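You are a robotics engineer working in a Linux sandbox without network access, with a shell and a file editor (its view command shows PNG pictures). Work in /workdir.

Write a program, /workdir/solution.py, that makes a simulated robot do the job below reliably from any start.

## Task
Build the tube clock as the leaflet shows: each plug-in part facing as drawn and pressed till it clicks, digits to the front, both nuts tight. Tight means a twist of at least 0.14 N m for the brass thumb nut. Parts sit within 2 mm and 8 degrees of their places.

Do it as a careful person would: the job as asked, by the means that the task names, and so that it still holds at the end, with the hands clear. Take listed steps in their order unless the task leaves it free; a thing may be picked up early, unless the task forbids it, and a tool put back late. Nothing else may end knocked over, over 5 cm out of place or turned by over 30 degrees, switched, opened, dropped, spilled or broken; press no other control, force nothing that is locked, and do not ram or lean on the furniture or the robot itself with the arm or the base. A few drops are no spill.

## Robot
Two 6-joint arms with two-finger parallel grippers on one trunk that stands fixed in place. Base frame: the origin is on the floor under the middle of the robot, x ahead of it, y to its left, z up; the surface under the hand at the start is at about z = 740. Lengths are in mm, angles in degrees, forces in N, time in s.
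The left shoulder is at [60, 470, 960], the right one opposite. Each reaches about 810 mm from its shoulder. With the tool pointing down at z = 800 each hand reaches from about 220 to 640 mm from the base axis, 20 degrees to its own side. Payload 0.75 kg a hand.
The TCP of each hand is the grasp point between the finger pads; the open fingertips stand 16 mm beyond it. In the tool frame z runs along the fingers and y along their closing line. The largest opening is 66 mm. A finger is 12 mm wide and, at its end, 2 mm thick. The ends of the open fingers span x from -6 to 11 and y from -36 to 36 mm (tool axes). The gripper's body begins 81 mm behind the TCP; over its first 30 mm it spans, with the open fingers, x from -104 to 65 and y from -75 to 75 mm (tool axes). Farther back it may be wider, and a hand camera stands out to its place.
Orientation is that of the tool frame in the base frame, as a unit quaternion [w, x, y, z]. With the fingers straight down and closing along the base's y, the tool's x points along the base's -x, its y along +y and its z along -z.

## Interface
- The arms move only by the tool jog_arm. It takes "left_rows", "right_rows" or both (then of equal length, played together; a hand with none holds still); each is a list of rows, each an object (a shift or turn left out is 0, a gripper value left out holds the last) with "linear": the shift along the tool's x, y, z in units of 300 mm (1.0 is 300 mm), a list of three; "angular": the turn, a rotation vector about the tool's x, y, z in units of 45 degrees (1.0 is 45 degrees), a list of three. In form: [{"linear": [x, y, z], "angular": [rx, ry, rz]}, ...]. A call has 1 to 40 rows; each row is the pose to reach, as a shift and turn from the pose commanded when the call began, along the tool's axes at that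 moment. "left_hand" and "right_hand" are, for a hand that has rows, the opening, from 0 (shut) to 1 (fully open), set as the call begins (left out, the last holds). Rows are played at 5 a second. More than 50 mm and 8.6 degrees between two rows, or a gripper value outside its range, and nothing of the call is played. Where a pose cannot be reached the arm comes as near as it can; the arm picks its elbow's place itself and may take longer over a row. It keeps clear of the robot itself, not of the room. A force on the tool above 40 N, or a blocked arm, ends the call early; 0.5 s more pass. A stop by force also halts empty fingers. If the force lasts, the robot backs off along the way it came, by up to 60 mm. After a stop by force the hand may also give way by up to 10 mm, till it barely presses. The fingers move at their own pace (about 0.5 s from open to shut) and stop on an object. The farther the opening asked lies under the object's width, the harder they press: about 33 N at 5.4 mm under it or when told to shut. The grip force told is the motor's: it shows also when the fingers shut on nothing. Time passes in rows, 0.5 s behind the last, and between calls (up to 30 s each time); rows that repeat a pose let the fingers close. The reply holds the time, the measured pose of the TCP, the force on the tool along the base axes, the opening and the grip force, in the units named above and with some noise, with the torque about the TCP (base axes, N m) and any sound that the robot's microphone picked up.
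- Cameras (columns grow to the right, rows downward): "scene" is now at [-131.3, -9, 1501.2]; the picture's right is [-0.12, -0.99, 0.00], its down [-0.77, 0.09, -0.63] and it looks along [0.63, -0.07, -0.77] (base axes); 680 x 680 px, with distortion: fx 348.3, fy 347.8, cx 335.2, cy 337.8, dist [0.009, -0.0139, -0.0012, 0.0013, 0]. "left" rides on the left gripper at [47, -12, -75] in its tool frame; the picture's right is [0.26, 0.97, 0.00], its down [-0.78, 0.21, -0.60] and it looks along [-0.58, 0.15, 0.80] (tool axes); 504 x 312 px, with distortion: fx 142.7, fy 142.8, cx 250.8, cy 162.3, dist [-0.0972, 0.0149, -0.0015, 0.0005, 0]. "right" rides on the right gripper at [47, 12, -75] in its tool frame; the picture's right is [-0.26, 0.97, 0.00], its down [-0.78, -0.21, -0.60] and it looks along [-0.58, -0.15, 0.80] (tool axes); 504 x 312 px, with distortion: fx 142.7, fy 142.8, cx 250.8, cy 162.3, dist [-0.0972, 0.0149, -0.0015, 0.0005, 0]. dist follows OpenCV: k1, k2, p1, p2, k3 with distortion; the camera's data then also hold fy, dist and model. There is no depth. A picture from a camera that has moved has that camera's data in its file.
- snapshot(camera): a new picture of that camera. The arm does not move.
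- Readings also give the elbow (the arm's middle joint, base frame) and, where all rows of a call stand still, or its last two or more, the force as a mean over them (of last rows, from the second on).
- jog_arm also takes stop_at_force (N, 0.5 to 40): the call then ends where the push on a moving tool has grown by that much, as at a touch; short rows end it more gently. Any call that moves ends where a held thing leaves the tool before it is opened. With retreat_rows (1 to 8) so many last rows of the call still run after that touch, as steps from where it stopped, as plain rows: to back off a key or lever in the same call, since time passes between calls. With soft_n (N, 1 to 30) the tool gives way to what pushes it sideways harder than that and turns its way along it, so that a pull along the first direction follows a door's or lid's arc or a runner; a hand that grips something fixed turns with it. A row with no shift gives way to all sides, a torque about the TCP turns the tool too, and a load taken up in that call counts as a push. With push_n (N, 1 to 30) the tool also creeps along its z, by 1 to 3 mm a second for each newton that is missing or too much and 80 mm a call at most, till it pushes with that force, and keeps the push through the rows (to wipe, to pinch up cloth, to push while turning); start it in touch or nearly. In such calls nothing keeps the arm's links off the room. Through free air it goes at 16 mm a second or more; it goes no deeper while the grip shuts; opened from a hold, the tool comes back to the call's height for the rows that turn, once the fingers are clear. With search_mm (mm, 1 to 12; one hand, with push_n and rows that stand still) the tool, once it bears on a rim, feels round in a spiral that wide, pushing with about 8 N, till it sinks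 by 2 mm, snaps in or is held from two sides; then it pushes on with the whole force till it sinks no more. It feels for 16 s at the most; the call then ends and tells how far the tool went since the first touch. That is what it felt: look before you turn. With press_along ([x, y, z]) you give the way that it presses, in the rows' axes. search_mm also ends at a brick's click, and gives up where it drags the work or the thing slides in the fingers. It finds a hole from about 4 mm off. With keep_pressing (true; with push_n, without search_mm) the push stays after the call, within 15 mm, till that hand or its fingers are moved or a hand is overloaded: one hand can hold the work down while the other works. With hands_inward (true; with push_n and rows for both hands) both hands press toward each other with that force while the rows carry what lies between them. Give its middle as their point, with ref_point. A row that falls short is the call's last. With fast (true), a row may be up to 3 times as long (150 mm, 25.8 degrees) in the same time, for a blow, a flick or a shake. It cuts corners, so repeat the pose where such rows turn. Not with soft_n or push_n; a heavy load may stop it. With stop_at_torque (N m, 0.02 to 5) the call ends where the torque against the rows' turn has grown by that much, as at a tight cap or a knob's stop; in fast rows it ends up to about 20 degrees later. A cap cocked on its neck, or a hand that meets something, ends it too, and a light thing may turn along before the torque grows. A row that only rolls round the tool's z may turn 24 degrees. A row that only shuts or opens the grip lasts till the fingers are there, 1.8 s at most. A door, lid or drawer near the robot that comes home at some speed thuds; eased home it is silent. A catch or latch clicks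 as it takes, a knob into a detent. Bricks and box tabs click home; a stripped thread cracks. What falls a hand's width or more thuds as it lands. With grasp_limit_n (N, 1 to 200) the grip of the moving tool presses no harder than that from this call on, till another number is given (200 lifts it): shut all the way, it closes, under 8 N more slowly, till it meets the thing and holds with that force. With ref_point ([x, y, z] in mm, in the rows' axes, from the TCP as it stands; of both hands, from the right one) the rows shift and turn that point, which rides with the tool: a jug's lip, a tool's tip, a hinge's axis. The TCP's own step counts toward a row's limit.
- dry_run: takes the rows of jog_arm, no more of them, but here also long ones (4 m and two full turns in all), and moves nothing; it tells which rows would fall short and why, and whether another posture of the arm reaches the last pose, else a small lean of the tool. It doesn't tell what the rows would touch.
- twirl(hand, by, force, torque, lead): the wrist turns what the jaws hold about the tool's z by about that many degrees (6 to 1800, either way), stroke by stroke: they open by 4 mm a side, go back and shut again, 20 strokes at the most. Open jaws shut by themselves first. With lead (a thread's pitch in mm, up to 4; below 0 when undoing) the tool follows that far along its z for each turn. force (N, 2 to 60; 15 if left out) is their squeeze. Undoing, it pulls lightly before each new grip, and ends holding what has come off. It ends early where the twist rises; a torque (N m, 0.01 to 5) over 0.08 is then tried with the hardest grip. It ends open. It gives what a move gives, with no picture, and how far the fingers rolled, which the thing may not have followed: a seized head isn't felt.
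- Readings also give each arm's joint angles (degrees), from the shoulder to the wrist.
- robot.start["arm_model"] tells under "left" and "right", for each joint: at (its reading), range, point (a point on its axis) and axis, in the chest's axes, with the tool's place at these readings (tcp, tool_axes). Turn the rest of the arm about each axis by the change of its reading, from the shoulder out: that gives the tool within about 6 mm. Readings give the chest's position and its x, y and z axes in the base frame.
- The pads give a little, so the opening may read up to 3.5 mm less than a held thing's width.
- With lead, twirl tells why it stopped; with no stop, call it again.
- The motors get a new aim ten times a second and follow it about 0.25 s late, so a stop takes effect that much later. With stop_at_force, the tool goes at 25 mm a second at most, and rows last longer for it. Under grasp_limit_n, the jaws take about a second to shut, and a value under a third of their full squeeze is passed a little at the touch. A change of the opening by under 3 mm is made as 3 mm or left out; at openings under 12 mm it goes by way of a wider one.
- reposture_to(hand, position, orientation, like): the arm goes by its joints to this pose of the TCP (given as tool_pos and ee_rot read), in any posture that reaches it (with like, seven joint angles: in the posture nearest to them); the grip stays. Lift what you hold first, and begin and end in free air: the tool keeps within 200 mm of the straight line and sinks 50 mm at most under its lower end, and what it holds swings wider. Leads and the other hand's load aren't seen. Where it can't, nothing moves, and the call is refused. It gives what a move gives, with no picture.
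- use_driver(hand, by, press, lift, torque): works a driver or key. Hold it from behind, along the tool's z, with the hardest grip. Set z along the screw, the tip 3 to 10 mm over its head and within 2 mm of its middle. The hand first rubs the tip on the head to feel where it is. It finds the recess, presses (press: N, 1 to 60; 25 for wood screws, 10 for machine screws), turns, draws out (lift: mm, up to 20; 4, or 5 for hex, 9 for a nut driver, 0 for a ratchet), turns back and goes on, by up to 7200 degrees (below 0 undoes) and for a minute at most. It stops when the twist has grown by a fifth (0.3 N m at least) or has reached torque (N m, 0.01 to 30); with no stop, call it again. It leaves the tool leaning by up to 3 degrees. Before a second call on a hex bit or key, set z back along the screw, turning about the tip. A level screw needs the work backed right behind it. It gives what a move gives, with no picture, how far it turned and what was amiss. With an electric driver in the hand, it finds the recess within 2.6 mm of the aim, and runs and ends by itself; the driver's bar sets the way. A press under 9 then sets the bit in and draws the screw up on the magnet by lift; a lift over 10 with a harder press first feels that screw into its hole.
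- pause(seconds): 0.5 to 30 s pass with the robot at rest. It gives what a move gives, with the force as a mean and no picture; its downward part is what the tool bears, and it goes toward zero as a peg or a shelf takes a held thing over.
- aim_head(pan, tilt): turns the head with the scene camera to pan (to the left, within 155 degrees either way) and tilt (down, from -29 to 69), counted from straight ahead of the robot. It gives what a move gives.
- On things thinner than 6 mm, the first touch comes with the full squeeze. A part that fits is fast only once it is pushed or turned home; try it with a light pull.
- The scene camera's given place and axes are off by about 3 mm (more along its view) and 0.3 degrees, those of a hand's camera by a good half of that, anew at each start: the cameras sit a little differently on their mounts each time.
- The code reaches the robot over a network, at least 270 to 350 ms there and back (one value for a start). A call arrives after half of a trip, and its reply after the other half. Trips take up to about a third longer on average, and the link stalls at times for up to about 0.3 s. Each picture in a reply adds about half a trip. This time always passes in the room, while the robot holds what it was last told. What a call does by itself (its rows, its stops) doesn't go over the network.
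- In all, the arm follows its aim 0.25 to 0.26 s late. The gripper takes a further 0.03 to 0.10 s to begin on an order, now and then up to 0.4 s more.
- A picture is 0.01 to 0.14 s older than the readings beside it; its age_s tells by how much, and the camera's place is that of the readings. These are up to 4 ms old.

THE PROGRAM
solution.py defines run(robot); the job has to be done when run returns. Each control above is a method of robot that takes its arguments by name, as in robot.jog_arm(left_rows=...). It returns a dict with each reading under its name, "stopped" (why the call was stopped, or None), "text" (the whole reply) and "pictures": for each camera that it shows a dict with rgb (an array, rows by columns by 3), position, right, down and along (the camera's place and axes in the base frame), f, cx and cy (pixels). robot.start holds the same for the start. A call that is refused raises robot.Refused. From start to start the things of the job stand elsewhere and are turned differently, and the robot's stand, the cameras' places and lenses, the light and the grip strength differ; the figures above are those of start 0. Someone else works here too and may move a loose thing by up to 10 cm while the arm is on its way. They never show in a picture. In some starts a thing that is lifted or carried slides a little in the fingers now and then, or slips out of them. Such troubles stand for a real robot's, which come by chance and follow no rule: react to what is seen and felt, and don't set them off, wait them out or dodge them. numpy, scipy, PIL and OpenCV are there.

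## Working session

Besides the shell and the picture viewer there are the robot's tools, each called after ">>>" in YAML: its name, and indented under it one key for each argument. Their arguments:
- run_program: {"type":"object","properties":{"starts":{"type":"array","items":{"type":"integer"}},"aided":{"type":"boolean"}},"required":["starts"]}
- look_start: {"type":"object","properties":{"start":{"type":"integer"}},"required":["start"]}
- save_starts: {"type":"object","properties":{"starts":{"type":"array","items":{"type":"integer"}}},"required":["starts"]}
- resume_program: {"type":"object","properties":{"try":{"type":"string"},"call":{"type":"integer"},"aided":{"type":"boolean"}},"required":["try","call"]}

Start 0 reads:
t: 0.0
left_tool_pos: [348.4, 689.9, 1038.4]
left_ee_rot: [-0.012, -0.001, 1.0, -0.009]
left_wrist_force: [-0.3, 0.2, 0.3]
left_torque: [0.0, -0.02, 0.0]
left_opening: 66.0
left_grip_force: 0.0
left_joint angles: [-37.3, 1.9, 0.0, 91.9, -0.1, 88.0, -37.2]
left_elbow: [115.0, 511.8, 1258.1]
right_tool_pos: [370.3, -191.6, 997.6]
right_ee_rot: [-0.005, -0.002, 1.0, -0.005]
right_wrist_force: [0.2, 0.0, -0.3]
right_torque: [-0.01, -0.03, -0.01]
right_opening: 66.0
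right_grip_force: 0.0
right_joint angles: [41.9, 12.4, 0.0, 85.8, 0.0, 82.6, 41.6]
right_elbow: [150.8, -388.0, 1240.0]
chest position: [0.0, -0.0, 960.0]
chest axes: [[1.0, 0.0, 0.0], [0.0, 1.0, 0.0], [0.0, 0.0, 1.0]]
head pan, tilt: [-6.7, 50.7]
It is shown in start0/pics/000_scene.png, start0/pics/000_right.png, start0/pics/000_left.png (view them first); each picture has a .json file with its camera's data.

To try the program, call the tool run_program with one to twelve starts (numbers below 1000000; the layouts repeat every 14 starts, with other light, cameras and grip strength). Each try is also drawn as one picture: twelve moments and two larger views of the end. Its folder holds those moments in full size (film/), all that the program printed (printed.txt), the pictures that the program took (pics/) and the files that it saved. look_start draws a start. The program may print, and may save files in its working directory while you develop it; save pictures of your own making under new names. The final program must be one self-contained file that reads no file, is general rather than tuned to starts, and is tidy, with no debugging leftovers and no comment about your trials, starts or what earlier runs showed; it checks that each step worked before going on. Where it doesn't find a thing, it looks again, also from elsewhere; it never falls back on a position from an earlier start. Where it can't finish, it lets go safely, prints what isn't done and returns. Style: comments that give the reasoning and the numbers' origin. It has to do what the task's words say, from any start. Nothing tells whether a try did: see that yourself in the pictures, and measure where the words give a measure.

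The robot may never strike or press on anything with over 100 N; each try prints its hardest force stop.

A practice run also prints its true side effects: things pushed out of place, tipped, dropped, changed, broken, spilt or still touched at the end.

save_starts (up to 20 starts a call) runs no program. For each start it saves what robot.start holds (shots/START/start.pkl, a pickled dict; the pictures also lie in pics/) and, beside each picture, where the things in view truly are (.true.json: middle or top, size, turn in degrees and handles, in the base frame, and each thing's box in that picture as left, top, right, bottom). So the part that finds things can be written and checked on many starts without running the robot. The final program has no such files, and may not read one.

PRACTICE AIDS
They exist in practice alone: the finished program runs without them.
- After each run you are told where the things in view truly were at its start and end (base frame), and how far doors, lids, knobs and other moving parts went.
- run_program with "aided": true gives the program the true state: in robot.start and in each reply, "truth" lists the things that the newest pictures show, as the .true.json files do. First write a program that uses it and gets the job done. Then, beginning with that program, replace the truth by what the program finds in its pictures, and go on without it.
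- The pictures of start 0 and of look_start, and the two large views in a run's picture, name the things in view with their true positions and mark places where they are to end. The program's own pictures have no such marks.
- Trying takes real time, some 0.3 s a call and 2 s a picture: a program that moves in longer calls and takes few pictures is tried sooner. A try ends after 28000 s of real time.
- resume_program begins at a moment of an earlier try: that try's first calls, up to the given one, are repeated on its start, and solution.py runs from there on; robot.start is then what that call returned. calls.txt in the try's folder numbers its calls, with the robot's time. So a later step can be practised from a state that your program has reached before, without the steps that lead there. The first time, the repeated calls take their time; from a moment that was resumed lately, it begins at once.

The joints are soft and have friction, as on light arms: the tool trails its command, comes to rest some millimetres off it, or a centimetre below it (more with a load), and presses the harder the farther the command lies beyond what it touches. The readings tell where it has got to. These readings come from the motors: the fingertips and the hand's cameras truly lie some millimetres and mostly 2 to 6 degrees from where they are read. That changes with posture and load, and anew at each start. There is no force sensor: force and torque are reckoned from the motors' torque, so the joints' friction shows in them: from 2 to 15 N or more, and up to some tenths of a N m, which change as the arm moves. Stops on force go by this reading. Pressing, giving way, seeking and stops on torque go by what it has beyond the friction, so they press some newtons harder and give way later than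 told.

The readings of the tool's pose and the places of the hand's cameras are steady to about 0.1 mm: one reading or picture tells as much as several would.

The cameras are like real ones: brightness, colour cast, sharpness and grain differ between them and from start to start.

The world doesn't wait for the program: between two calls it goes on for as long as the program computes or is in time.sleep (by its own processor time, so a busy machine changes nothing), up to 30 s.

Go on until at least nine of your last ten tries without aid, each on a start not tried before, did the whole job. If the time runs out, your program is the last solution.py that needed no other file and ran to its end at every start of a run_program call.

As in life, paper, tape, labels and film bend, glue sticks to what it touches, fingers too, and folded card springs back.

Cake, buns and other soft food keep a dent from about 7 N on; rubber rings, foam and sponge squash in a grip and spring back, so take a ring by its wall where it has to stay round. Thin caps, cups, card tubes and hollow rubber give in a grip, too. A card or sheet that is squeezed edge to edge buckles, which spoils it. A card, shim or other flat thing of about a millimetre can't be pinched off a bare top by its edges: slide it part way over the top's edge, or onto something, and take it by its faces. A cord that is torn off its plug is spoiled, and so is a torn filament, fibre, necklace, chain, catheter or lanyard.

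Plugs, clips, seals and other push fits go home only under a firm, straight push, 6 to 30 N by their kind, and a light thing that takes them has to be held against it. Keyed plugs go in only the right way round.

```bash
cd /workdir; ls -laR . | head -50; nproc; free -g; python3 -c "import cv2, scipy, numpy; print(cv2.__version__, scipy.__version__, numpy.__version__)"
```

```text
.:
total 16
drwxr-xr-x  4 agent agent 4096 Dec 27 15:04 .
drwxr-xr-x 22 root  root  4096 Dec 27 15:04 ..
drwxr-xr-x  2 agent agent 4096 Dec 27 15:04 pics
drwxr-xr-x  3 agent agent 4096 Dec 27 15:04 start0

./pics:
total 8
drwxr-xr-x 2 agent agent 4096 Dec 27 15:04 .
drwxr-xr-x 4 agent agent 4096 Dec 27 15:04 ..

./start0:
total 12
drwxr-xr-x 3 agent agent 4096 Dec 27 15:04 .
drwxr-xr-x 4 agent agent 4096 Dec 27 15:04 ..
drwxr-xr-x 2 agent agent 4096 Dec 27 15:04 pics

./start0/pics:
total 1052
drwxr-xr-x 2 agent agent   4096 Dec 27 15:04 .
drwxr-xr-x 3 agent agent   4096 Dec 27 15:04 ..
-rw-r--r-- 1 agent agent    276 Jan  1  1970 000_left.json
-rw-r--r-- 1 agent agent 216122 Jan  1  1970 000_left.png
-rw-r--r-- 1 agent agent    278 Jan  1  1970 000_right.json
-rw-r--r-- 1 agent agent 223794 Jan  1  1970 000_right.png
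-rw-r--r-- 1 agent agent    275 Jan  1  1970 000_scene.json
-rw-r--r-- 1 agent agent 611429 Jan  1  1970 000_scene.png
2
               total        used        free      shared  buff/cache   available
Mem:               3           0           3           0           0           3
Swap:              0           0           0
4.12.0 1.16.1 2.3.5
```

View /workdir/start0/pics/000_scene.png

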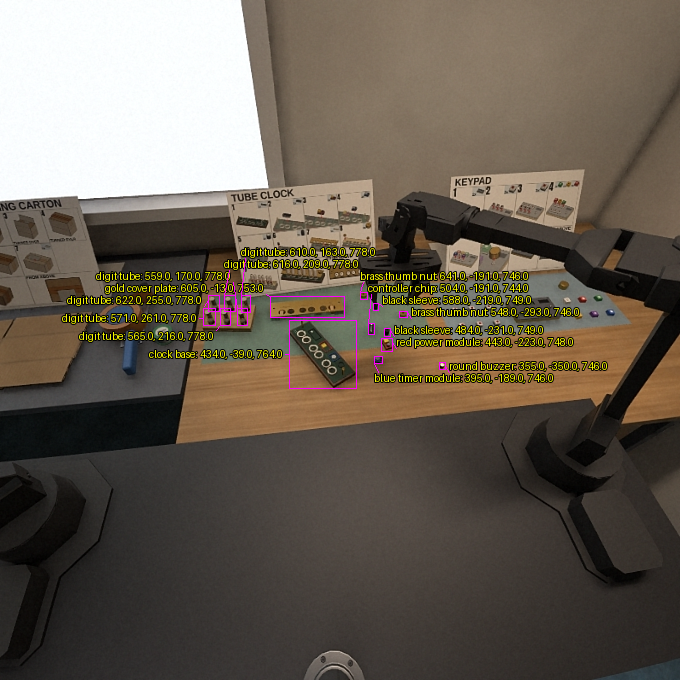

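View /workdir/start0/pics/000_right.png

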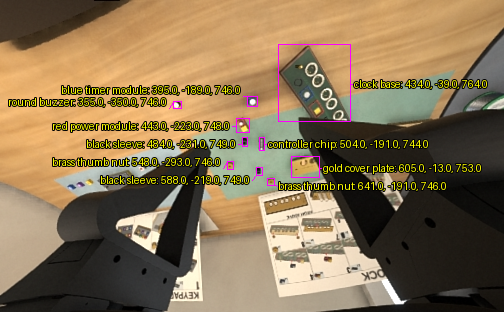

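View /workdir/start0/pics/000_left.png

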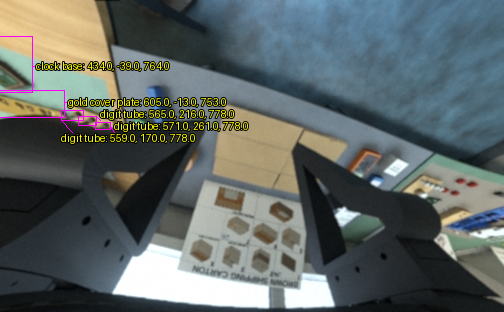

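>>> save_starts:
  starts: [0,1,2,3,4,5,6,7,8,9,10,11,12,13]

```text
shots/0: start.pkl, pics/000_scene.true.json, pics/000_right.true.json, pics/000_left.true.json
shots/1: start.pkl, pics/000_scene.true.json, pics/000_right.true.json, pics/000_left.true.json
shots/2: start.pkl, pics/000_scene.true.json, pics/000_right.true.json, pics/000_left.true.json
shots/3: start.pkl, pics/000_scene.true.json, pics/000_right.true.json, pics/000_left.true.json
shots/4: start.pkl, pics/000_scene.true.json, pics/000_right.true.json, pics/000_left.true.json
shots/5: start.pkl, pics/000_scene.true.json, pics/000_right.true.json, pics/000_left.true.json
shots/6: start.pkl, pics/000_scene.true.json, pics/000_right.true.json, pics/000_left.true.json
shots/7: start.pkl, pics/000_scene.true.json, pics/000_right.true.json, pics/000_left.true.json
shots/8: start.pkl, pics/000_scene.true.json, pics/000_right.true.json, pics/000_left.true.json
shots/9: start.pkl, pics/000_scene.true.json, pics/000_right.true.json, pics/000_left.true.json
shots/10: start.pkl, pics/000_scene.true.json, pics/000_right.true.json, pics/000_left.true.json
shots/11: start.pkl, pics/000_scene.true.json, pics/000_right.true.json, pics/000_left.true.json
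shots/12: start.pkl, pics/000_scene.true.json, pics/000_right.true.json, pics/000_left.true.json
shots/13: start.pkl, pics/000_scene.true.json, pics/000_right.true.json, pics/000_left.true.json
```

```bash
cd /workdir; cat start0/pics/*.json; ls -R shots | head -30; pip list 2>/dev/null; which gcc g++ cc
```

```text
{"position": [303.4, 678.4, 1115.6], "right": [-0.2584, 0.9659, -0.0121], "down": [0.7902, 0.2186, 0.5725], "along": [0.5557, 0.1384, -0.8198], "f": 142.7, "cx": 250.8, "cy": 162.3, "fy": 142.8, "dist": [-0.0972, 0.0149, -0.0015, 0.0005, 0], "model": "radial", "age_s": 0.027}{"position": [322.8, -178.8, 1073.8], "right": [0.2518, 0.9677, -0.0136], "down": [0.7836, -0.1956, 0.5897], "along": [0.5679, -0.1591, -0.8075], "f": 142.7, "cx": 250.8, "cy": 162.3, "fy": 142.8, "dist": [-0.0972, 0.0149, -0.0015, 0.0005, 0], "model": "radial", "age_s": 0.033}{"position": [-131.3, -9.0, 1501.2], "right": [-0.1171, -0.9931, 0.0], "down": [-0.7689, 0.0907, -0.6329], "along": [0.6285, -0.0741, -0.7743], "f": 348.3, "cx": 335.2, "cy": 337.8, "fy": 347.8, "dist": [0.009, -0.0139, -0.0012, 0.0013, 0], "model": "radial", "age_s": 0.023}shots:
0
1
10
11
12
13
2
3
4
5
6
7
8
9

shots/0:
pics
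start.pkl

shots/0/pics:
000_left.json
000_left.png
000_left.true.json
000_right.json
000_right.png
000_right.true.json
000_scene.json
000_scene.png
000_scene.true.jsonwhich: no gcc in (/usr/local/sbin:/usr/local/bin:/usr/sbin:/usr/bin:/sbin:/bin)
which: no g++ in (/usr/local/sbin:/usr/local/bin:/usr/sbin:/usr/bin:/sbin:/bin)
which: no cc in (/usr/local/sbin:/usr/local/bin:/usr/sbin:/usr/bin:/sbin:/bin)
```

```bash
cd /workdir; cat shots/0/pics/000_scene.true.json; echo; python3 -c "
import pickle
s=pickle.load(open('shots/0/start.pkl','rb'))
for k,v in s.items():
    if k=='pictures':
        for c,p in v.items(): print(c,{a:(b.shape if hasattr(b,'shape') else b) for a,b in p.items()})
    else: print(k,':',v)
"; python3 -m pip list 2>/dev/null; python3 -V; ls $(python3 -c "import numpy,os;print(os.path.dirname(os.path.dirname(numpy.__file__)))")
```

```text
{"time_s": 0.0, "things": [{"name": "clock base", "centre": [434.0, -39.0, 764.0], "size": [220.0, 70.0, 49.0], "yaw": -152.0, "tilt": 0, "foot_top_z": [740.0, 789.0], "box": [289, 320, 356, 388]}, {"name": "gold cover plate", "centre": [605.0, -13.0, 753.0], "size": [216.0, 58.0, 3.0], "yaw": -89.0, "tilt": 0, "foot_top_z": [752.0, 755.0], "box": [270, 296, 344, 317]}, {"name": "black sleeve", "centre": [588.0, -219.0, 749.0], "size": [14.0, 14.0, 19.0], "yaw": 28.0, "tilt": 0, "foot_top_z": [740.0, 759.0], "box": [373, 303, 378, 310]}, {"name": "black sleeve", "centre": [484.0, -231.0, 749.0], "size": [14.0, 14.0, 19.0], "yaw": 68.0, "tilt": 0, "foot_top_z": [740.0, 759.0], "box": [384, 328, 390, 336]}, {"name": "controller chip", "centre": [504.0, -191.0, 744.0], "size": [36.0, 16.0, 8.0], "yaw": 167.0, "tilt": 0, "foot_top_z": [740.0, 748.0], "box": [368, 323, 374, 334]}, {"name": "red power module", "centre":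 [443.0, -223.0, 748.0], "size": [30.0, 18.0, 16.0], "yaw": -167.0, "tilt": 0, "foot_top_z": [740.0, 756.0], "box": [381, 338, 392, 351]}, {"name": "blue timer module", "centre": [395.0, -189.0, 746.0], "size": [20.0, 18.0, 12.0], "yaw": -110.0, "tilt": 0, "foot_top_z": [740.0, 752.0], "box": [374, 356, 382, 363]}, {"name": "round buzzer", "centre": [355.0, -350.0, 746.0], "size": [12.0, 12.0, 12.0], "yaw": 79.0, "tilt": 0, "foot_top_z": [740.0, 752.0], "box": [439, 362, 445, 369]}, {"name": "brass thumb nut", "centre": [548.0, -293.0, 746.0], "size": [21.0, 21.0, 13.0], "yaw": -114.0, "tilt": 0, "foot_top_z": [740.0, 753.0], "box": [399, 311, 407, 317]}, {"name": "brass thumb nut", "centre": [641.0, -191.0, 746.0], "size": [21.0, 21.0, 13.0], "yaw": -85.0, "tilt": 0, "foot_top_z": [740.0, 753.0], "box": [360, 292, 367, 299]}, {"name": "digit tube", "centre": [571.0, 261.0, 778.0], "size": [19.0, 19.0, 67.0], "yaw": -89.0, "tilt": 0, "foot_top_z": [745.0, 812.0], "box": [203, 308, 215, 325]}, {"name": "digit tube", "centre": [565.0, 216.0, 778.0], "size": [19.0, 19.0, 67.0], "yaw": -111.0, "tilt": 0, "foot_top_z": [745.0, 812.0], "box": [220, 308, 230, 325]}, {"name": "digit tube", "centre": [559.0, 170.0, 778.0], "size": [19.0, 19.0, 67.0], "yaw": -72.0, "tilt": 0, "foot_top_z": [745.0, 812.0], "box": [237, 308, 247, 325]}, {"name": "digit tube", "centre": [622.0, 255.0, 778.0], "size": [19.0, 19.0, 67.0], "yaw": -102.0, "tilt": 0, "foot_top_z": [745.0, 812.0], "box": [208, 295, 219, 311]}, {"name": "digit tube", "centre": [616.0, 209.0, 778.0], "size": [19.0, 19.0, 67.0], "yaw": -85.0, "tilt": 0, "foot_top_z": [745.0, 812.0], "box": [224, 295, 235, 311]}, {"name": "digit tube", "centre": [610.0, 163.0, 778.0], "size": [19.0, 19.0, 67.0], "yaw": -125.0, "tilt": 0, "foot_top_z":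 [745.0, 812.0], "box": [241, 295, 250, 312]}]}
stopped : None
text : t: 0.0
left_tool_pos: [348.4, 689.9, 1038.4]
left_ee_rot: [-0.012, -0.001, 1.0, -0.009]
left_wrist_force: [-0.3, 0.2, 0.3]
left_torque: [0.0, -0.02, 0.0]
left_opening: 66.0
left_grip_force: 0.0
left_joint angles: [-37.3, 1.9, 0.0, 91.9, -0.1, 88.0, -37.2]
left_elbow: [115.0, 511.8, 1258.1]
right_tool_pos: [370.3, -191.6, 997.6]
right_ee_rot: [-0.005, -0.002, 1.0, -0.005]
right_wrist_force: [0.2, 0.0, -0.3]
right_torque: [-0.01, -0.03, -0.01]
right_opening: 66.0
right_grip_force: 0.0
right_joint angles: [41.9, 12.4, 0.0, 85.8, 0.0, 82.6, 41.6]
right_elbow: [150.8, -388.0, 1240.0]
chest position: [0.0, -0.0, 960.0]
chest axes: [[1.0, 0.0, 0.0], [0.0, 1.0, 0.0], [0.0, 0.0, 1.0]]
head pan, tilt: [-6.7, 50.7]
t : 0.0
left_tool_pos : [348.4, 689.9, 1038.4]
left_ee_rot : [-0.012, -0.001, 1.0, -0.009]
left_wrist_force : [-0.3, 0.2, 0.3]
left_torque : [0.0, -0.02, 0.0]
left_opening : 66.0
left_grip_force : 0.0
left_joint angles : [-37.3, 1.9, 0.0, 91.9, -0.1, 88.0, -37.2]
left_elbow : [115.0, 511.8, 1258.1]
right_tool_pos : [370.3, -191.6, 997.6]
right_ee_rot : [-0.005, -0.002, 1.0, -0.005]
right_wrist_force : [0.2, 0.0, -0.3]
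right_torque : [-0.01, -0.03, -0.01]
right_opening : 66.0
right_grip_force : 0.0
right_joint angles : [41.9, 12.4, 0.0, 85.8, 0.0, 82.6, 41.6]
right_elbow : [150.8, -388.0, 1240.0]
chest position : [0.0, -0.0, 960.0]
chest axes : [[1.0, 0.0, 0.0], [0.0, 1.0, 0.0], [0.0, 0.0, 1.0]]
head pan, tilt : [-6.7, 50.7]
scene {'position': (3,), 'right': (3,), 'down': (3,), 'along': (3,), 'f': 348.3, 'cx': 335.2, 'cy': 337.8, 'fy': 347.8, 'dist': (5,), 'model': 'radial', 'age_s': 0.023, 'rgb': (680, 680, 3)}
right {'position': (3,), 'right': (3,), 'down': (3,), 'along': (3,), 'f': 142.7, 'cx': 250.8, 'cy': 162.3, 'fy': 142.8, 'dist': (5,), 'model': 'radial', 'age_s': 0.033, 'rgb': (312, 504, 3)}
left {'position': (3,), 'right': (3,), 'down': (3,), 'along': (3,), 'f': 142.7, 'cx': 250.8, 'cy': 162.3, 'fy': 142.8, 'dist': (5,), 'model': 'radial', 'age_s': 0.027, 'rgb': (312, 504, 3)}
arm_model : {'left': {'at': [-37.28, 1.88, 0.0, 91.92, -0.06, 87.96, -37.2], 'range': [[-175.0, 175.0], [-104.0, 70.0], [0.0, 0.0], [2.0, 178.0], [-175.0, 175.0], [-105.0, 126.0], [-175.0, 175.0]], 'point': [[60.0, 470.0, -48.0], [60.0, 470.0, 0.0], [60.0, 470.0, 0.0], [115.2, 512.0, 297.9], [274.0, 632.9, 284.6], [353.4, 693.4, 278.0], [350.7, 691.5, 173.3]], 'axis': [[0.0, 0.0, -1.0], [-0.6058, 0.7957, 0.0], [0.0, 0.0, 0.0], [-0.6058, 0.7957, 0.0], [-0.7939, -0.6044, 0.0663], [-0.6057, 0.7957, 0.0011], [0.0251, 0.0177, 0.9995]], 'slides': [False, False, False, False, False, False, False], 'tcp': [348.4, 689.8, 78.3], 'tool_axes': [[-0.9997, -0.002, 0.0244], [-0.0024, 0.9998, -0.0177], [-0.0243, -0.0177, -0.9995]]}, 'right': {'at': [41.88, 12.4, 0.0, 85.8, 0.01, 82.64, 41.61], 'range': [[-175.0, 175.0], [-104.0, 70.0], [0.0, 0.0], [2.0, 178.0], [-175.0, 175.0], [-105.0, 126.0], [-175.0, 175.0]], 'point':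 [[60.0, -470.0, -48.1], [60.0, -470.0, 0.0], [60.0, -470.0, 0.0], [151.3, -388.2, 280.2], [298.7, -256.0, 251.7], [372.4, -190.0, 237.4], [371.2, -191.0, 132.7]], 'axis': [[0.0, 0.0, 1.0], [-0.6675, 0.7446, 0.0], [0.0, 0.0, 0.0], [-0.6675, 0.7446, 0.0], [0.737, 0.6607, -0.1427], [-0.6675, 0.7446, 0.0002], [-0.0112, -0.0097, -0.9999]], 'slides': [False, False, False, False, False, False, False], 'tcp': [370.2, -191.9, 37.7], 'tool_axes': [[-0.9999, -0.0038, 0.0104], [-0.0039, 0.9999, -0.0097], [-0.0104, -0.0097, -0.9999]]}}
Python 3.13.15
OpenGL
PIL
__pycache__
absl
absl_py-2.2.2.dist-info
etils
etils-1.12.0.dist-info
fsspec
fsspec-2024.12.0.dist-info
glfw
glfw-2.10.0.dist-info
importlib_resources
importlib_resources-6.4.4.dist-info
mujoco
mujoco-3.10.0.dist-info
mujoco.libs
numpy
numpy-2.3.5.dist-info
numpy.libs
pillow-12.3.0.dist-info
pillow.libs
pyopengl-3.1.10.dist-info
scipy
scipy-1.16.1.dist-info
scipy.libs
typing_extensions-4.15.0.dist-info
typing_extensions.py
zipp
zipp-3.21.0.dist-info
```

```bash
cd /workdir; mkdir -p v; python3 -c "
from PIL import Image
im=Image.open('shots/0/pics/000_scene.png').crop((180,160,480,400)).resize((1500,1200),Image.BICUBIC); im.save('v/a.png')
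ims=[Image.open(f'shots/{i}/pics/000_scene.png').crop((100,130,600,430)) for i in range(14)]
W=Image.new('RGB',(1500,1500))
for i,m in enumerate(ims): W.paste(m,((i%3)*500,(i//3)*300))
W.save('v/b.png')
"
```

```text
(no output)
```

View /workdir/v/a.png

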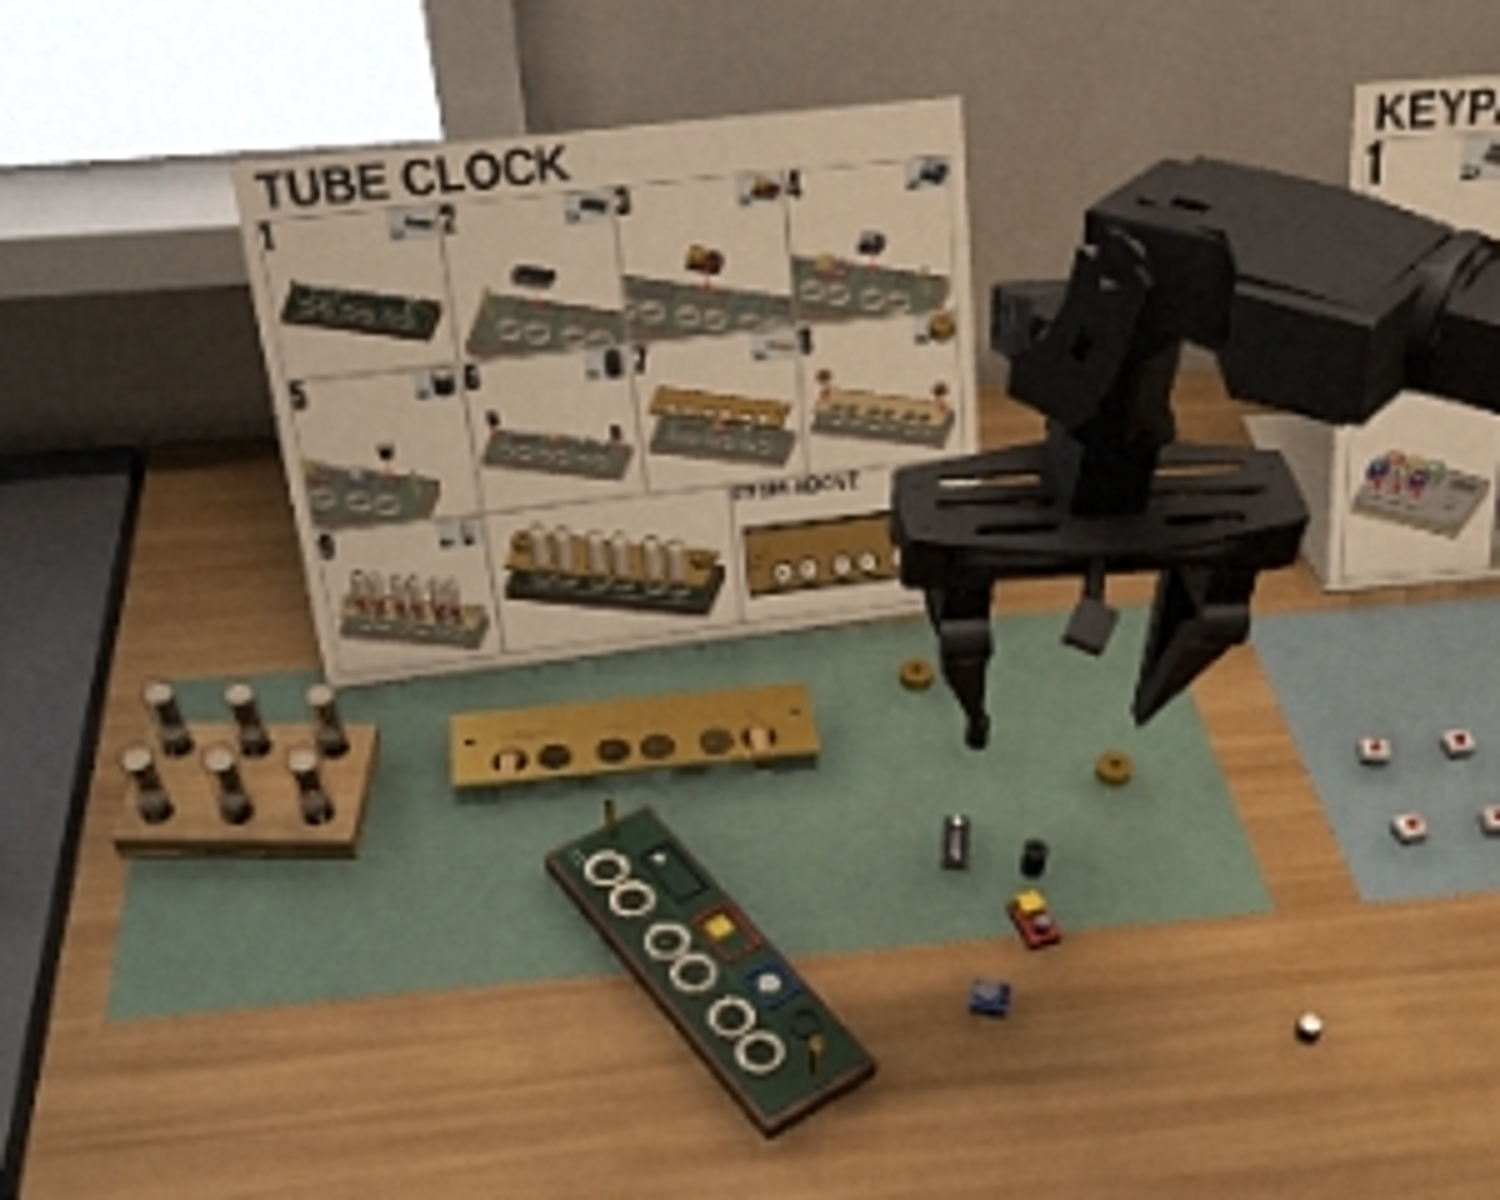

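View /workdir/v/b.png

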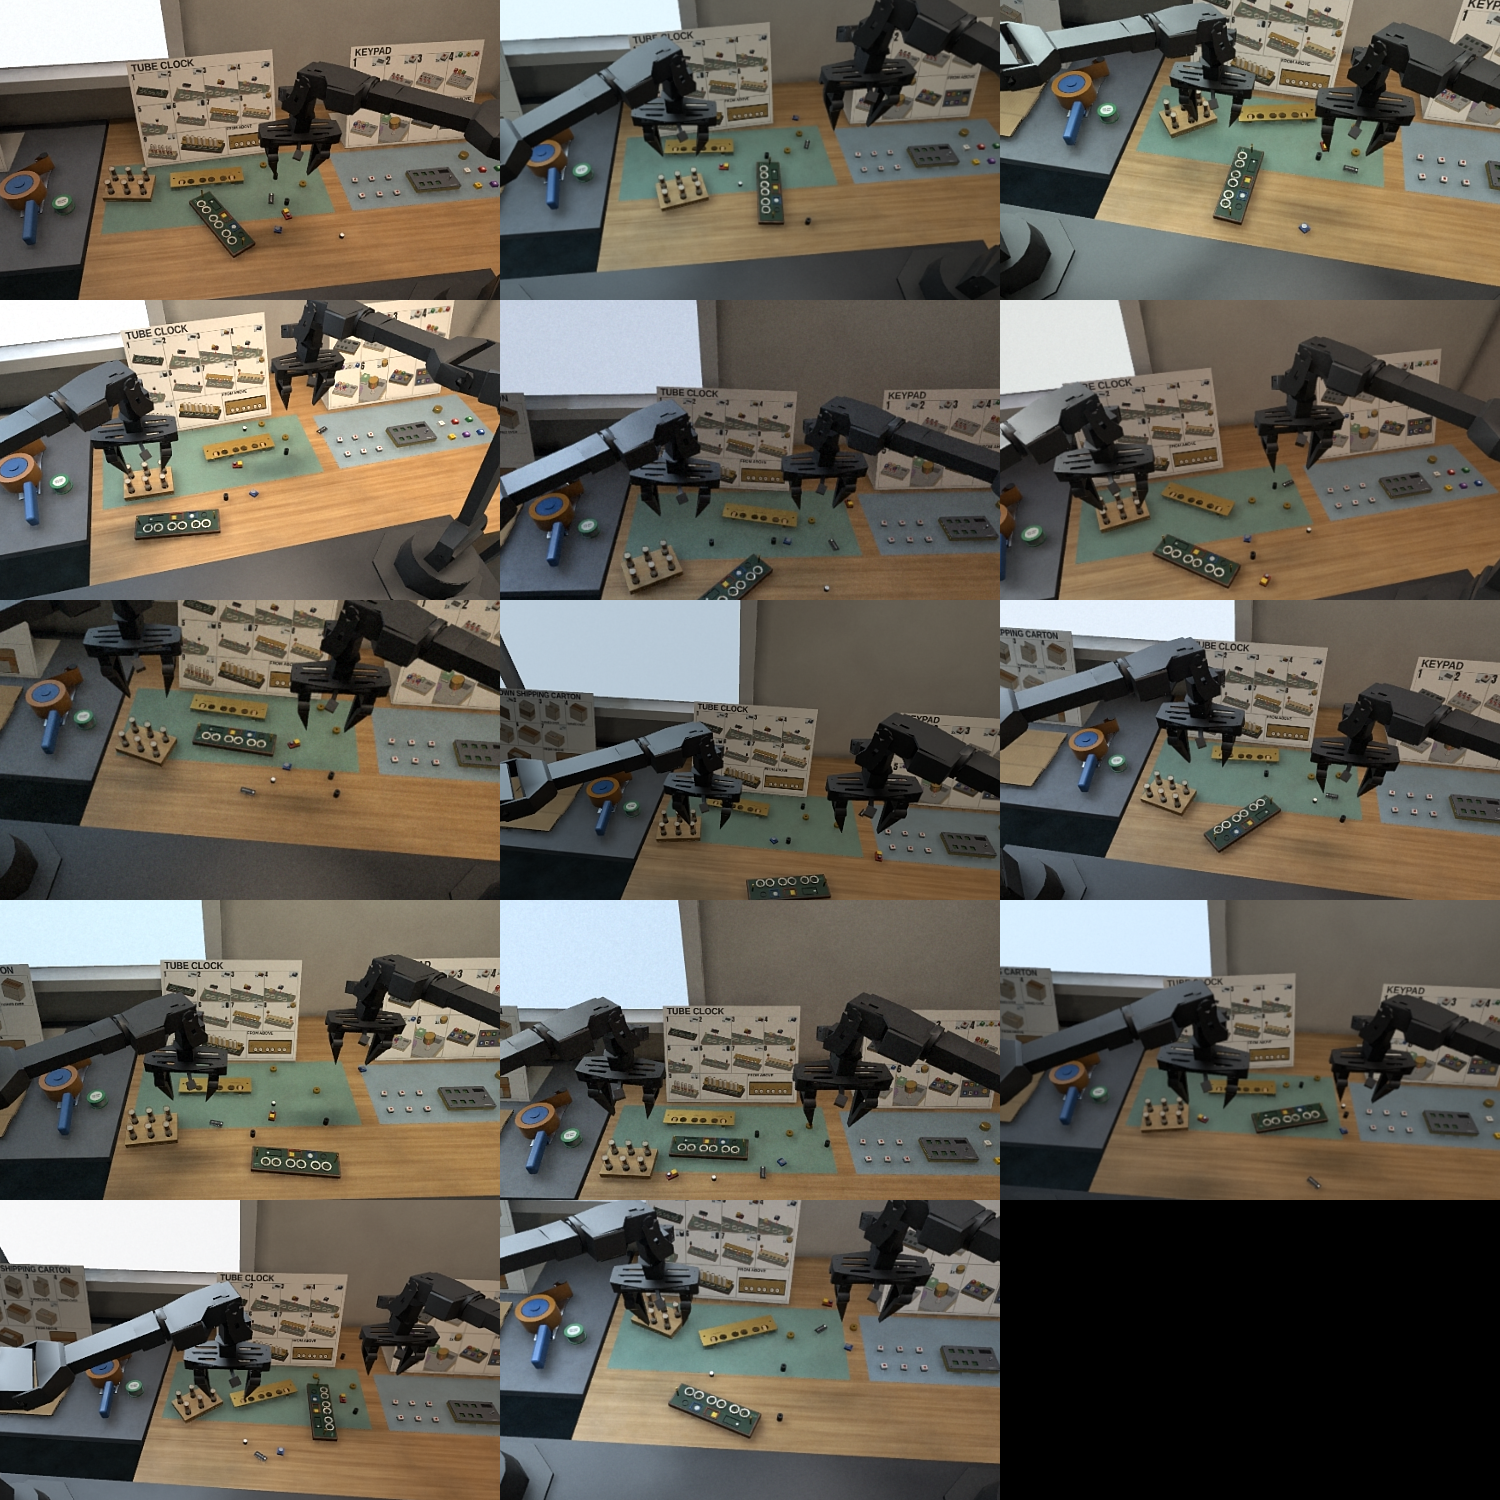

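```bash
cd /workdir; python3 -c "
import json,pickle,numpy as np
for i in range(14):
    th={}
    L=[]
    for c in ['scene','left','right']:
        for t in json.load(open(f'shots/{i}/pics/000_{c}.true.json'))['things']:
            k=(t['name'],tuple(t['centre']))
            if k not in th: th[k]=t
    s=pickle.load(open(f'shots/{i}/start.pkl','rb'))
    p=s['pictures']
    print('==',i,'L',s['left_tool_pos'],'R',s['right_tool_pos'],'cam',p['scene']['position'],p['scene']['f'],p['left']['f'],p['right']['f'],s['head pan, tilt'])
    print('  '+'; '.join(f\"{k[0].split()[-1] if 'module' not in k[0] else k[0].split()[0]} {int(t['centre'][0])},{int(t['centre'][1])},{int(t['centre'][2])}@{int(t['yaw'])}\" for k,t in th.items()))
"
```

```text
== 0 L [348.4, 689.9, 1038.4] R [370.3, -191.6, 997.6] cam [-131.3   -9.  1501.2] 348.3 142.7 142.7 [-6.7, 50.7]
  base 434,-39,764@-152; plate 605,-13,753@-89; sleeve 588,-219,749@28; sleeve 484,-231,749@68; chip 504,-191,744@167; red 443,-223,748@-167; blue 395,-189,746@-110; buzzer 355,-350,746@79; nut 548,-293,746@-114; nut 641,-191,746@-85; tube 571,261,778@-89; tube 565,216,778@-111; tube 559,170,778@-72; tube 622,255,778@-102; tube 616,209,778@-85; tube 610,163,778@-125
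== 1 L [346.2, 66.1, 1016.7] R [326.4, -261.6, 1085.5] cam [-135.9   -6.7 1494.8] 325.0 142.7 142.7 [-5.4, 55.6]
  base 426,-153,764@174; plate 624,43,753@-94; sleeve 566,-166,749@168; sleeve 315,-241,749@-10; chip 606,-303,744@158; red 535,-29,748@82; blue 738,-293,746@67; buzzer 463,-72,746@-28; nut 582,-234,746@48; nut 655,-287,746@168; tube 412,138,778@-70; tube 422,93,778@-92; tube 432,48,778@-53; tube 463,149,778@-83; tube 473,104,778@-66; tube 483,59,778@-106
== 2 L [388.4, 150.0, 954.6] R [333.4, -113.5, 985.8] cam [-139.7   12.2 1491.5] 370.7 142.7 142.7 [10.3, 58.4]
  base 379,91,764@174; plate 632,31,753@-77; sleeve 499,-94,749@99; chip 476,-176,744@81; red 540,-108,748@18; blue 285,-76,746@-132; nut 530,-187,746@118; nut 618,-185,746@-106; tube 526,293,778@-45; tube 554,256,778@-67; tube 581,219,778@-28; tube 568,324,778@-58; tube 595,287,778@-41; tube 623,250,778@-81; rack 574,271,748@-53; rest 632,31,746@-79
== 3 L [345.3, 70.5, 986.3] R [455.2, -297.6, 999.8] cam [-137.   -15.5 1495.1] 331.7 142.7 142.7 [-12.5, 55.4]
  base 342,34,764@-97; plate 581,-183,753@-87; sleeve 531,-321,749@-61; sleeve 402,-107,749@-158; chip 601,-464,744@-64; red 513,-164,748@82; blue 401,-186,746@-144; nut 591,-337,746@-116; nut 668,-280,746@-100; tube 472,145,778@-83; tube 471,99,778@-105; tube 470,53,778@-66; tube 524,144,778@-96; tube 523,98,778@-79; tube 522,52,778@-119; rack 497,99,748@-91
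== 4 L [340.8, 90.9, 1030.9] R [374.9, -182.4, 1012.0] cam [-126.3   -2.7 1508.1] 353.0 142.7 142.7 [-1.9, 45.7]
  base 343,-11,764@-47; plate 585,-96,753@-102; sleeve 486,45,749@128; sleeve 488,-126,749@14; chip 473,-290,744@-166; red 631,-372,748@3; blue 489,-165,746@68; buzzer 335,-241,746@-146; nut 561,-244,746@4; tube 362,228,778@-58; tube 381,186,778@-80; tube 400,144,778@-41; tube 410,249,778@-71; tube 428,207,778@-54; tube 447,165,778@-94; rack 405,196,748@-66
== 5 L [337.2, 104.2, 1046.6] R [351.5, -225.9, 1064.2] cam [-129.6  -16.4 1505.4] 353.4 142.7 142.7 [-11.9, 47.6]
  base 381,-23,764@-128; plate 590,-56,753@-125; sleeve 598,-292,749@41; sleeve 364,-167,749@25; chip 604,-338,744@-71; red 291,-180,748@-41; blue 423,-166,746@158; buzzer 415,-336,746@66; nut 512,-304,746@-75; nut 554,-211,746@-55; tube 548,200,778@-71; tube 557,155,778@-93; tube 566,110,778@-54; tube 599,210,778@-84; tube 608,165,778@-67; tube 617,120,778@-107
== 6 L [360.8, 209.8, 1046.0] R [333.4, -114.3, 1019.8] cam [-140.1    6.1 1490.2] 359.1 142.7 142.7 [5.2, 59.5]
  base 513,69,764@-96; plate 632,96,753@-96; sleeve 415,-185,749@15; sleeve 362,-196,749@-161; chip 353,21,744@77; red 514,-91,748@116; blue 438,-74,746@-103; buzzer 390,-40,746@162; nut 571,-205,746@-110; nut 654,-165,746@-142; tube 462,353,778@-99; tube 448,309,778@-121; tube 435,265,778@-82; tube 511,338,778@-112; tube 498,294,778@-95; tube 485,250,778@-135
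== 7 L [331.6, 120.7, 1013.9] R [304.2, -179.3, 1066.3] cam [-125.8    9.7 1510. ] 317.9 142.7 142.7 [6.9, 44.3]
  base 349,-84,764@102; plate 659,88,753@-99; sleeve 519,-86,749@-143; sleeve 679,-136,749@83; chip 676,-337,744@146; red 494,-353,748@171; blue 519,-42,746@-141; nut 629,-144,746@-69; tube 494,302,778@-73; tube 502,256,778@-95; tube 509,211,778@-56; tube 545,310,778@-86; tube 553,265,778@-69; tube 560,219,778@-109; rack 527,260,748@-81; rest 659,88,746@-101
== 8 L [322.9, 143.6, 1044.8] R [326.0, -134.6, 988.3] cam [-133.4   11.3 1498.7] 326.3 142.7 142.7 [8.7, 52.6]
  base 379,67,764@136; plate 645,97,753@-86; sleeve 570,21,749@-92; sleeve 429,-204,749@-80; chip 511,-177,744@-98; red 649,-163,748@-78; blue 710,-240,746@136; nut 577,-116,746@-53; nut 594,-201,746@-108; tube 427,348,778@-97; tube 415,303,778@-119; tube 403,259,778@-80; tube 477,334,778@-110; tube 466,290,778@-93; tube 454,245,778@-133; rack 440,297,748@-105
== 9 L [342.1, 84.1, 987.1] R [436.8, -268.2, 992.3] cam [-1.301e+02 -1.500e+00  1.502e+03] 342.0 142.7 142.7 [-1.1, 50.1]
  base 319,-158,764@-97; plate 591,47,753@-91; sleeve 444,-260,749@-166; sleeve 409,-56,749@-157; chip 451,43,744@74; red 472,-114,748@-15; blue 653,-416,746@104; buzzer 517,-122,746@-25; nut 563,-255,746@-18; nut 659,-135,746@-87; tube 400,260,778@-77; tube 404,214,778@-99; tube 408,168,778@-60; tube 451,264,778@-90; tube 456,219,778@-73; tube 460,173,778@-113
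== 10 L [359.6, 211.9, 1048.1] R [316.6, -156.6, 1074.1] cam [-1.2470e+02  1.1000e+00  1.5109e+03] 348.4 142.7 142.7 [0.8, 43.7]
  base 515,89,764@-93; plate 633,127,753@-92; sleeve 569,-48,749@-155; sleeve 535,-247,749@159; chip 435,-60,744@177; red 424,182,748@124; blue 471,-113,746@34; buzzer 414,70,746@-42; nut 575,-144,746@15; nut 606,-206,746@125; tube 436,350,778@-84; tube 434,304,778@-106; tube 432,258,778@-67; tube 488,348,778@-97; tube 486,302,778@-80; tube 484,256,778@-120
== 11 L [273.6, 91.8, 1064.3] R [358.6, -213.8, 1009.8] cam [-129.1    6.1 1503.7] 325.0 142.7 142.7 [4.4, 48.8]
  base 500,-108,764@-74; plate 617,42,753@-87; sleeve 643,-150,749@-6; sleeve 525,-278,749@-25; chip 291,-165,744@46; red 478,152,748@-113; blue 468,-265,746@-163; nut 640,-101,746@-55; nut 680,-206,746@118; tube 436,304,778@-73; tube 443,259,778@-95; tube 451,213,778@-56; tube 488,312,778@-86; tube 495,267,778@-69; tube 502,221,778@-109; switch 483,-351,748@-81
== 12 L [283.0, 55.8, 1050.1] R [420.3, -294.9, 1003.3] cam [-131.     5.8 1501. ] 309.5 142.7 142.7 [4.3, 50.9]
  base 495,-213,764@0; plate 553,-34,753@-68; sleeve 498,-319,749@147; sleeve 753,-316,749@-13; chip 320,-29,744@56; red 551,-288,748@177; blue 340,-85,746@169; buzzer 364,16,746@-117; nut 646,-211,746@-124; nut 606,-329,746@39; tube 450,196,778@-44; tube 479,160,778@-66; tube 507,124,778@-27; tube 491,228,778@-57; tube 520,192,778@-40; tube 548,156,778@-80
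== 13 L [377.4, 177.8, 992.9] R [366.7, -199.1, 1034.6] cam [-137.9    4.2 1492.4] 358.3 142.7 142.7 [3.5, 57.7]
  base 321,82,764@69; plate 585,39,753@-69; sleeve 308,-77,749@-14; sleeve 460,-87,749@94; chip 612,-195,744@129; red 718,-222,748@-106; blue 547,-266,746@-115; buzzer 431,99,746@-1; nut 578,-108,746@135; nut 619,-287,746@-160; tube 615,320,778@-106; tube 597,278,778@-128; tube 578,236,778@-89; tube 663,299,778@-119; tube 644,257,778@-102; tube 626,215,778@-142
```

>>> look_start:
  start: 3

```text
t: 0.0
left_tool_pos: [345.3, 70.5, 986.3]
left_ee_rot: [-0.005, 0.002, 1.0, 0.008]
left_wrist_force: [0.6, 0.2, 0.2]
left_torque: [0.01, 0.0, 0.0]
left_opening: 66.0
left_grip_force: 0.1
left_joint angles: [54.5, 28.3, 0.0, 63.6, 0.0, 89.2, 54.2]
left_elbow: [173.0, 311.0, 1196.0]
right_tool_pos: [455.2, -297.6, 999.8]
right_ee_rot: [-0.007, -0.001, 1.0, -0.003]
right_wrist_force: [0.3, 0.2, 0.6]
right_torque: [-0.03, 0.01, -0.02]
right_opening: 66.0
right_grip_force: 0.0
right_joint angles: [23.6, 15.2, 0.0, 81.3, 0.0, 84.3, 23.4]
right_elbow: [185.1, -416.0, 1234.0]
chest position: [-0.1, 0.0, 960.0]
chest axes: [[1.0, 0.0, 0.0], [0.0, 1.0, 0.0], [0.0, 0.0, 1.0]]
head pan, tilt: [-12.5, 55.4]
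pictures: runs/002_start3/pics/000_scene.png, runs/002_start3/pics/000_right.png, runs/002_start3/pics/000_left.png
```

```bash
cd /workdir; mkdir -p dev; cat > dev/lib0.py <<'EOF'
import numpy as np, cv2, time, pickle, os
from scipy.spatial.transform import Rotation as Rot
def q2R(q): return Rot.from_quat([q[1],q[2],q[3],q[0]]).as_matrix()
def R2q(R):
    q=Rot.from_matrix(R).as_quat(); return [float(q[3]),float(q[0]),float(q[1]),float(q[2])]
def Rz(d): return Rot.from_euler('z',d,degrees=True).as_matrix()
def Ry(d): return Rot.from_euler('y',d,degrees=True).as_matrix()
def Rx(d): return Rot.from_euler('x',d,degrees=True).as_matrix()
DOWN=np.diag([-1.,1,-1])
def down(yaw): return Rz(yaw)@DOWN
LOG=[]
class Arm:
    def __init__(s,robot,side):
        s.r=robot; s.side=side; s.read(robot.start); s.cp=s.p.copy(); s.cR=s.R.copy()
    def read(s,o):
        s.o=o; s.p=np.array(o[s.side+'_tool_pos'],float); s.R=q2R(o[s.side+'_ee_rot'])
        s.F=np.array(o[s.side+'_wrist_force']); s.open=o[s.side+'_opening']; s.q=o[s.side+'_joint angles']
        LOG.append({k:v for k,v in o.items() if k!='pictures'}|{'pics':{c:{a:b for a,b in p.items() if a!='rgb'} for c,p in o.get('pictures',{}).items()}})
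    def rows(s,p,R,step=40,ang=8,hold=0):
        d=s.cR.T@(np.array(p,float)-s.cp); w=Rot.from_matrix(s.cR.T@R).as_rotvec(degrees=True)
        n=max(1,int(np.ceil(max(np.linalg.norm(d)/step,np.linalg.norm(w)/ang))))
        return [{'linear':list(map(float,d*min(i+1,n)/n/300)),'angular':list(map(float,w*min(i+1,n)/n/45))} for i in range(n+hold)]
    def go(s,p,R=None,step=40,hand=None,hold=0,**kw):
        R=s.cR if R is None else R
        a={s.side+'_rows':s.rows(p,R,step,hold=hold)}
        if hand is not None: a[s.side+'_hand']=hand
        o=s.r.jog_arm(**a,**kw); s.read(o); s.cp=np.array(p,float); s.cR=R
        print(s.side,'go',np.round(p,1),'err',np.round(s.p-s.cp,1),np.round(Rot.from_matrix(s.R@s.cR.T).as_rotvec(degrees=True),1),'F',s.F,'open',s.open,'t',o['t'],o['stopped'],list(o.get('pictures',{})))
        return o
def dump(): pickle.dump(LOG,open('log.pkl','wb'))
EOF
cat > dev/e1.py <<'EOF'
def run(robot):
    print(os.getcwd(), os.listdir('.'), os.path.exists('/workdir/dev'))
    print([a for a in dir(robot) if not a.startswith('_')])
    R=Arm(robot,'right'); L=Arm(robot,'left')
    print(robot.start.get('truth'))
    # leaflet
    for y in (-120,-20,80):
      for z in (940,860):
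        o=R.go([600,y,z],Ry(-35)@down(0),hold=2)
    print(o['text'])
    R.go([450,-100,950],down(0))
    o=robot.snapshot(camera='right'); print(o['text'])
    o=robot.snapshot(camera='scene'); print(o['text'])
    dump()
EOF
cat dev/lib0.py dev/e1.py > solution.py; python3 - <<'EOF'
import pickle,numpy as np
s=pickle.load(open('/workdir/shots/0/start.pkl','rb'))['pictures']['scene']
def ray(u,v): return s['along']+s['right']*(u-s['cx'])/s['f']+s['down']*(v-s['cy'])/s['f']
for u,v in [(246,297),(375,281)]:
    r=ray(u,v); print(s['position']+r*(740-s['position'][2])/r[2])
for u,v in [(227,192),(372,180)]:
    r=ray(u,v); 
    for x in (750,800,850): print(s['position']+r*(x-s['position'][0])/r[0])
EOF
```

```text
[682.51594349 175.39539948 740.        ]
[ 708.64327452 -238.54598909  740.        ]
[ 750.          166.44930606 1046.26519513]
[ 800.          176.40331185 1020.45475573]
[850.         186.35731764 994.64431633]
[ 750.         -210.13473579 1055.69075135]
[ 800.         -221.54598824 1030.41506494]
[ 850.         -232.9572407  1005.13937853]
```

>>> run_program:
  starts: [0]
  aided: true

```text
start 0: the program ran to its end; ended at 13 s after 9 calls; force stops 0; side effects: none; picture: runs/003_start0/film.png
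truly, at the start (base frame, mm): clock base middle [434.0, -39.0, 764.0], turned -152.0 degrees; gold cover plate middle [605.0, -13.0, 753.0], turned -89.0 degrees; black sleeve middle [588.0, -219.0, 749.0], turned 28.0 degrees; black sleeve middle [484.0, -231.0, 749.0], turned 68.0 degrees; controller chip middle [504.0, -191.0, 744.0], turned 167.0 degrees; red power module middle [443.0, -223.0, 748.0], turned -167.0 degrees; blue timer module middle [395.0, -189.0, 746.0], turned -110.0 degrees; round buzzer middle [355.0, -350.0, 746.0], turned 79.0 degrees; brass thumb nut middle [548.0, -293.0, 746.0], turned -114.0 degrees; brass thumb nut middle [641.0, -191.0, 746.0], turned -85.0 degrees; digit tube middle [571.0, 261.0, 778.0], turned -89.0 degrees; digit tube middle [565.0, 216.0, 778.0], turned -111.0 degrees; digit tube middle [559.0, 170.0, 778.0], turned -72.0 degrees; digit tube middle [622.0, 255.0, 778.0], turned -102.0 degrees; digit tube middle [616.0, 209.0, 778.0], turned -85.0 degrees; digit tube middle [610.0, 163.0, 778.0], turned -125.0 degrees
truly, at the end (base frame, mm): clock base middle [434.0, -39.0, 764.0], turned -152.0 degrees; gold cover plate middle [605.0, -13.0, 753.0], turned -89.0 degrees; black sleeve middle [588.0, -219.0, 749.0], turned 28.0 degrees; black sleeve middle [484.0, -231.0, 749.0], turned 68.0 degrees; controller chip middle [504.0, -191.0, 744.0], turned 167.0 degrees; red power module middle [443.0, -223.0, 748.0], turned -167.0 degrees; blue timer module middle [395.0, -189.0, 746.0], turned -110.0 degrees; round buzzer middle [355.0, -350.0, 746.0], turned 79.0 degrees; brass thumb nut middle [548.0, -293.0, 746.0], turned -114.0 degrees; brass thumb nut middle [641.0, -191.0, 746.0], turned -85.0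 degrees; digit tube middle [571.0, 261.0, 778.0], turned -89.0 degrees; digit tube middle [565.0, 216.0, 778.0], turned -111.0 degrees; digit tube middle [559.0, 170.0, 778.0], turned -72.0 degrees; digit tube middle [622.0, 255.0, 778.0], turned -102.0 degrees; digit tube middle [616.0, 209.0, 778.0], turned -85.0 degrees; digit tube middle [610.0, 163.0, 778.0], turned -125.0 degrees
0, 261.0, 778.0], 'size': [19.0, 19.0, 67.0], 'yaw': -89.0, 'tilt': 0, 'foot_top_z': [745.0, 812.0]}, {'name': 'digit tube', 'centre': [565.0, 216.0, 778.0], 'size': [19.0, 19.0, 67.0], 'yaw': -111.0, 'tilt': 0, 'foot_top_z': [745.0, 812.0]}, {'name': 'digit tube', 'centre': [559.0, 170.0, 778.0], 'size': [19.0, 19.0, 67.0], 'yaw': -72.0, 'tilt': 0, 'foot_top_z': [745.0, 812.0]}, {'name': 'digit tube', 'centre': [622.0, 255.0, 778.0], 'size': [19.0, 19.0, 67.0], 'yaw': -102.0, 'tilt': 0, 'foot_top_z': [745.0, 812.0]}, {'name': 'digit tube', 'centre': [616.0, 209.0, 778.0], 'size': [19.0, 19.0, 67.0], 'yaw': -85.0, 'tilt': 0, 'foot_top_z': [745.0, 812.0]}, {'name': 'digit tube', 'centre': [610.0, 163.0, 778.0], 'size': [19.0, 19.0, 67.0], 'yaw': -125.0, 'tilt': 0, 'foot_top_z': [745.0, 812.0]}]
right go [ 600 -120  940] err [-1.4 -1.3  0.4] [0.  0.6 0. ] F [-3.4 -3.4  0.6] open 66.0 t 2.5 None []
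right go [ 600 -120  860] err [1.5 0.3 4.8] [ 0.3  0.1 -0.1] F [1.  1.2 1.6] open 66.0 t 4.2 None []
right go [600 -20 940] err [  0.  -33.2 -22.9] [ 0.5 -0.4 -0.1] F [-1.2 -1.9  1.4] open 66.0 t 5.7 None []
right go [600 -20 860] err [ -2.6 -35.4 -31.1] [-0.4  0.7  0. ] F [-5.5 -6.6  0.7] open 66.0 t 7.3 None []
right go [600  80 940] err [  -2.9 -123.5 -105.6] [-0.7  0.8 -0.2] F [-2.2 -0.7  0.9] open 66.0 t 8.4 None []
right go [600  80 860] err [  -4.8 -124.4  -60.5] [-0.3  0.7  0. ] F [-5.4 -5.3  1.8] open 66.0 t 9.6 None []
t: 9.6
left_tool_pos: [348.6, 690.0, 1038.5]
left_ee_rot: [-0.012, -0.001, 1.0, -0.01]
left_wrist_force: [0.5, 0.2, -0.1]
left_torque: [-0.01, 0.06, 0.02]
left_opening: 66.0
left_grip_force: 0.0
left_joint angles: [-37.4, 1.9, 0.0, 91.9, 0.1, 87.9, -37.3]
left_elbow: [115.0, 511.8, 1258.1]
right_tool_pos: [595.2, -44.4, 799.5]
right_ee_rot: [0.295, -0.001, 0.956, -0.002]
right_wrist_force: [-5.4, -5.3, 1.8]
right_torque: [-0.05, 0.1, -0.04]
right_opening: 66.0
right_grip_force: 0.1
right_joint angles: [45.3, 70.7, 0.0, 26.7, -27.7, 60.2, 54.3]
right_elbow: [273.1, -255.0, 1002.9]
right hand out of reach, approached as far as the arm can: row 2 (row 2: joint 2 at its end (1 is at the shoulder); short by 40.0 mm and 0.0 degrees)
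right joints allow a turn about the tool's z of: [120.0, -230.0]
chest position: [0.0, -0.0, 960.0]
chest axes: [[1.0, 0.0, 0.0], [0.0, 1.0, 0.0], [0.0, 0.0, 1.0]]
head pan, tilt: [-6.7, 50.7]
right go [ 450 -100  950] err [   1.6 -122.3  -67.5] [-0.1  0.3  0.3] F [ 4.9  2.6 -0.8] open 66.0 t 11.8 None []
taken
taken
```

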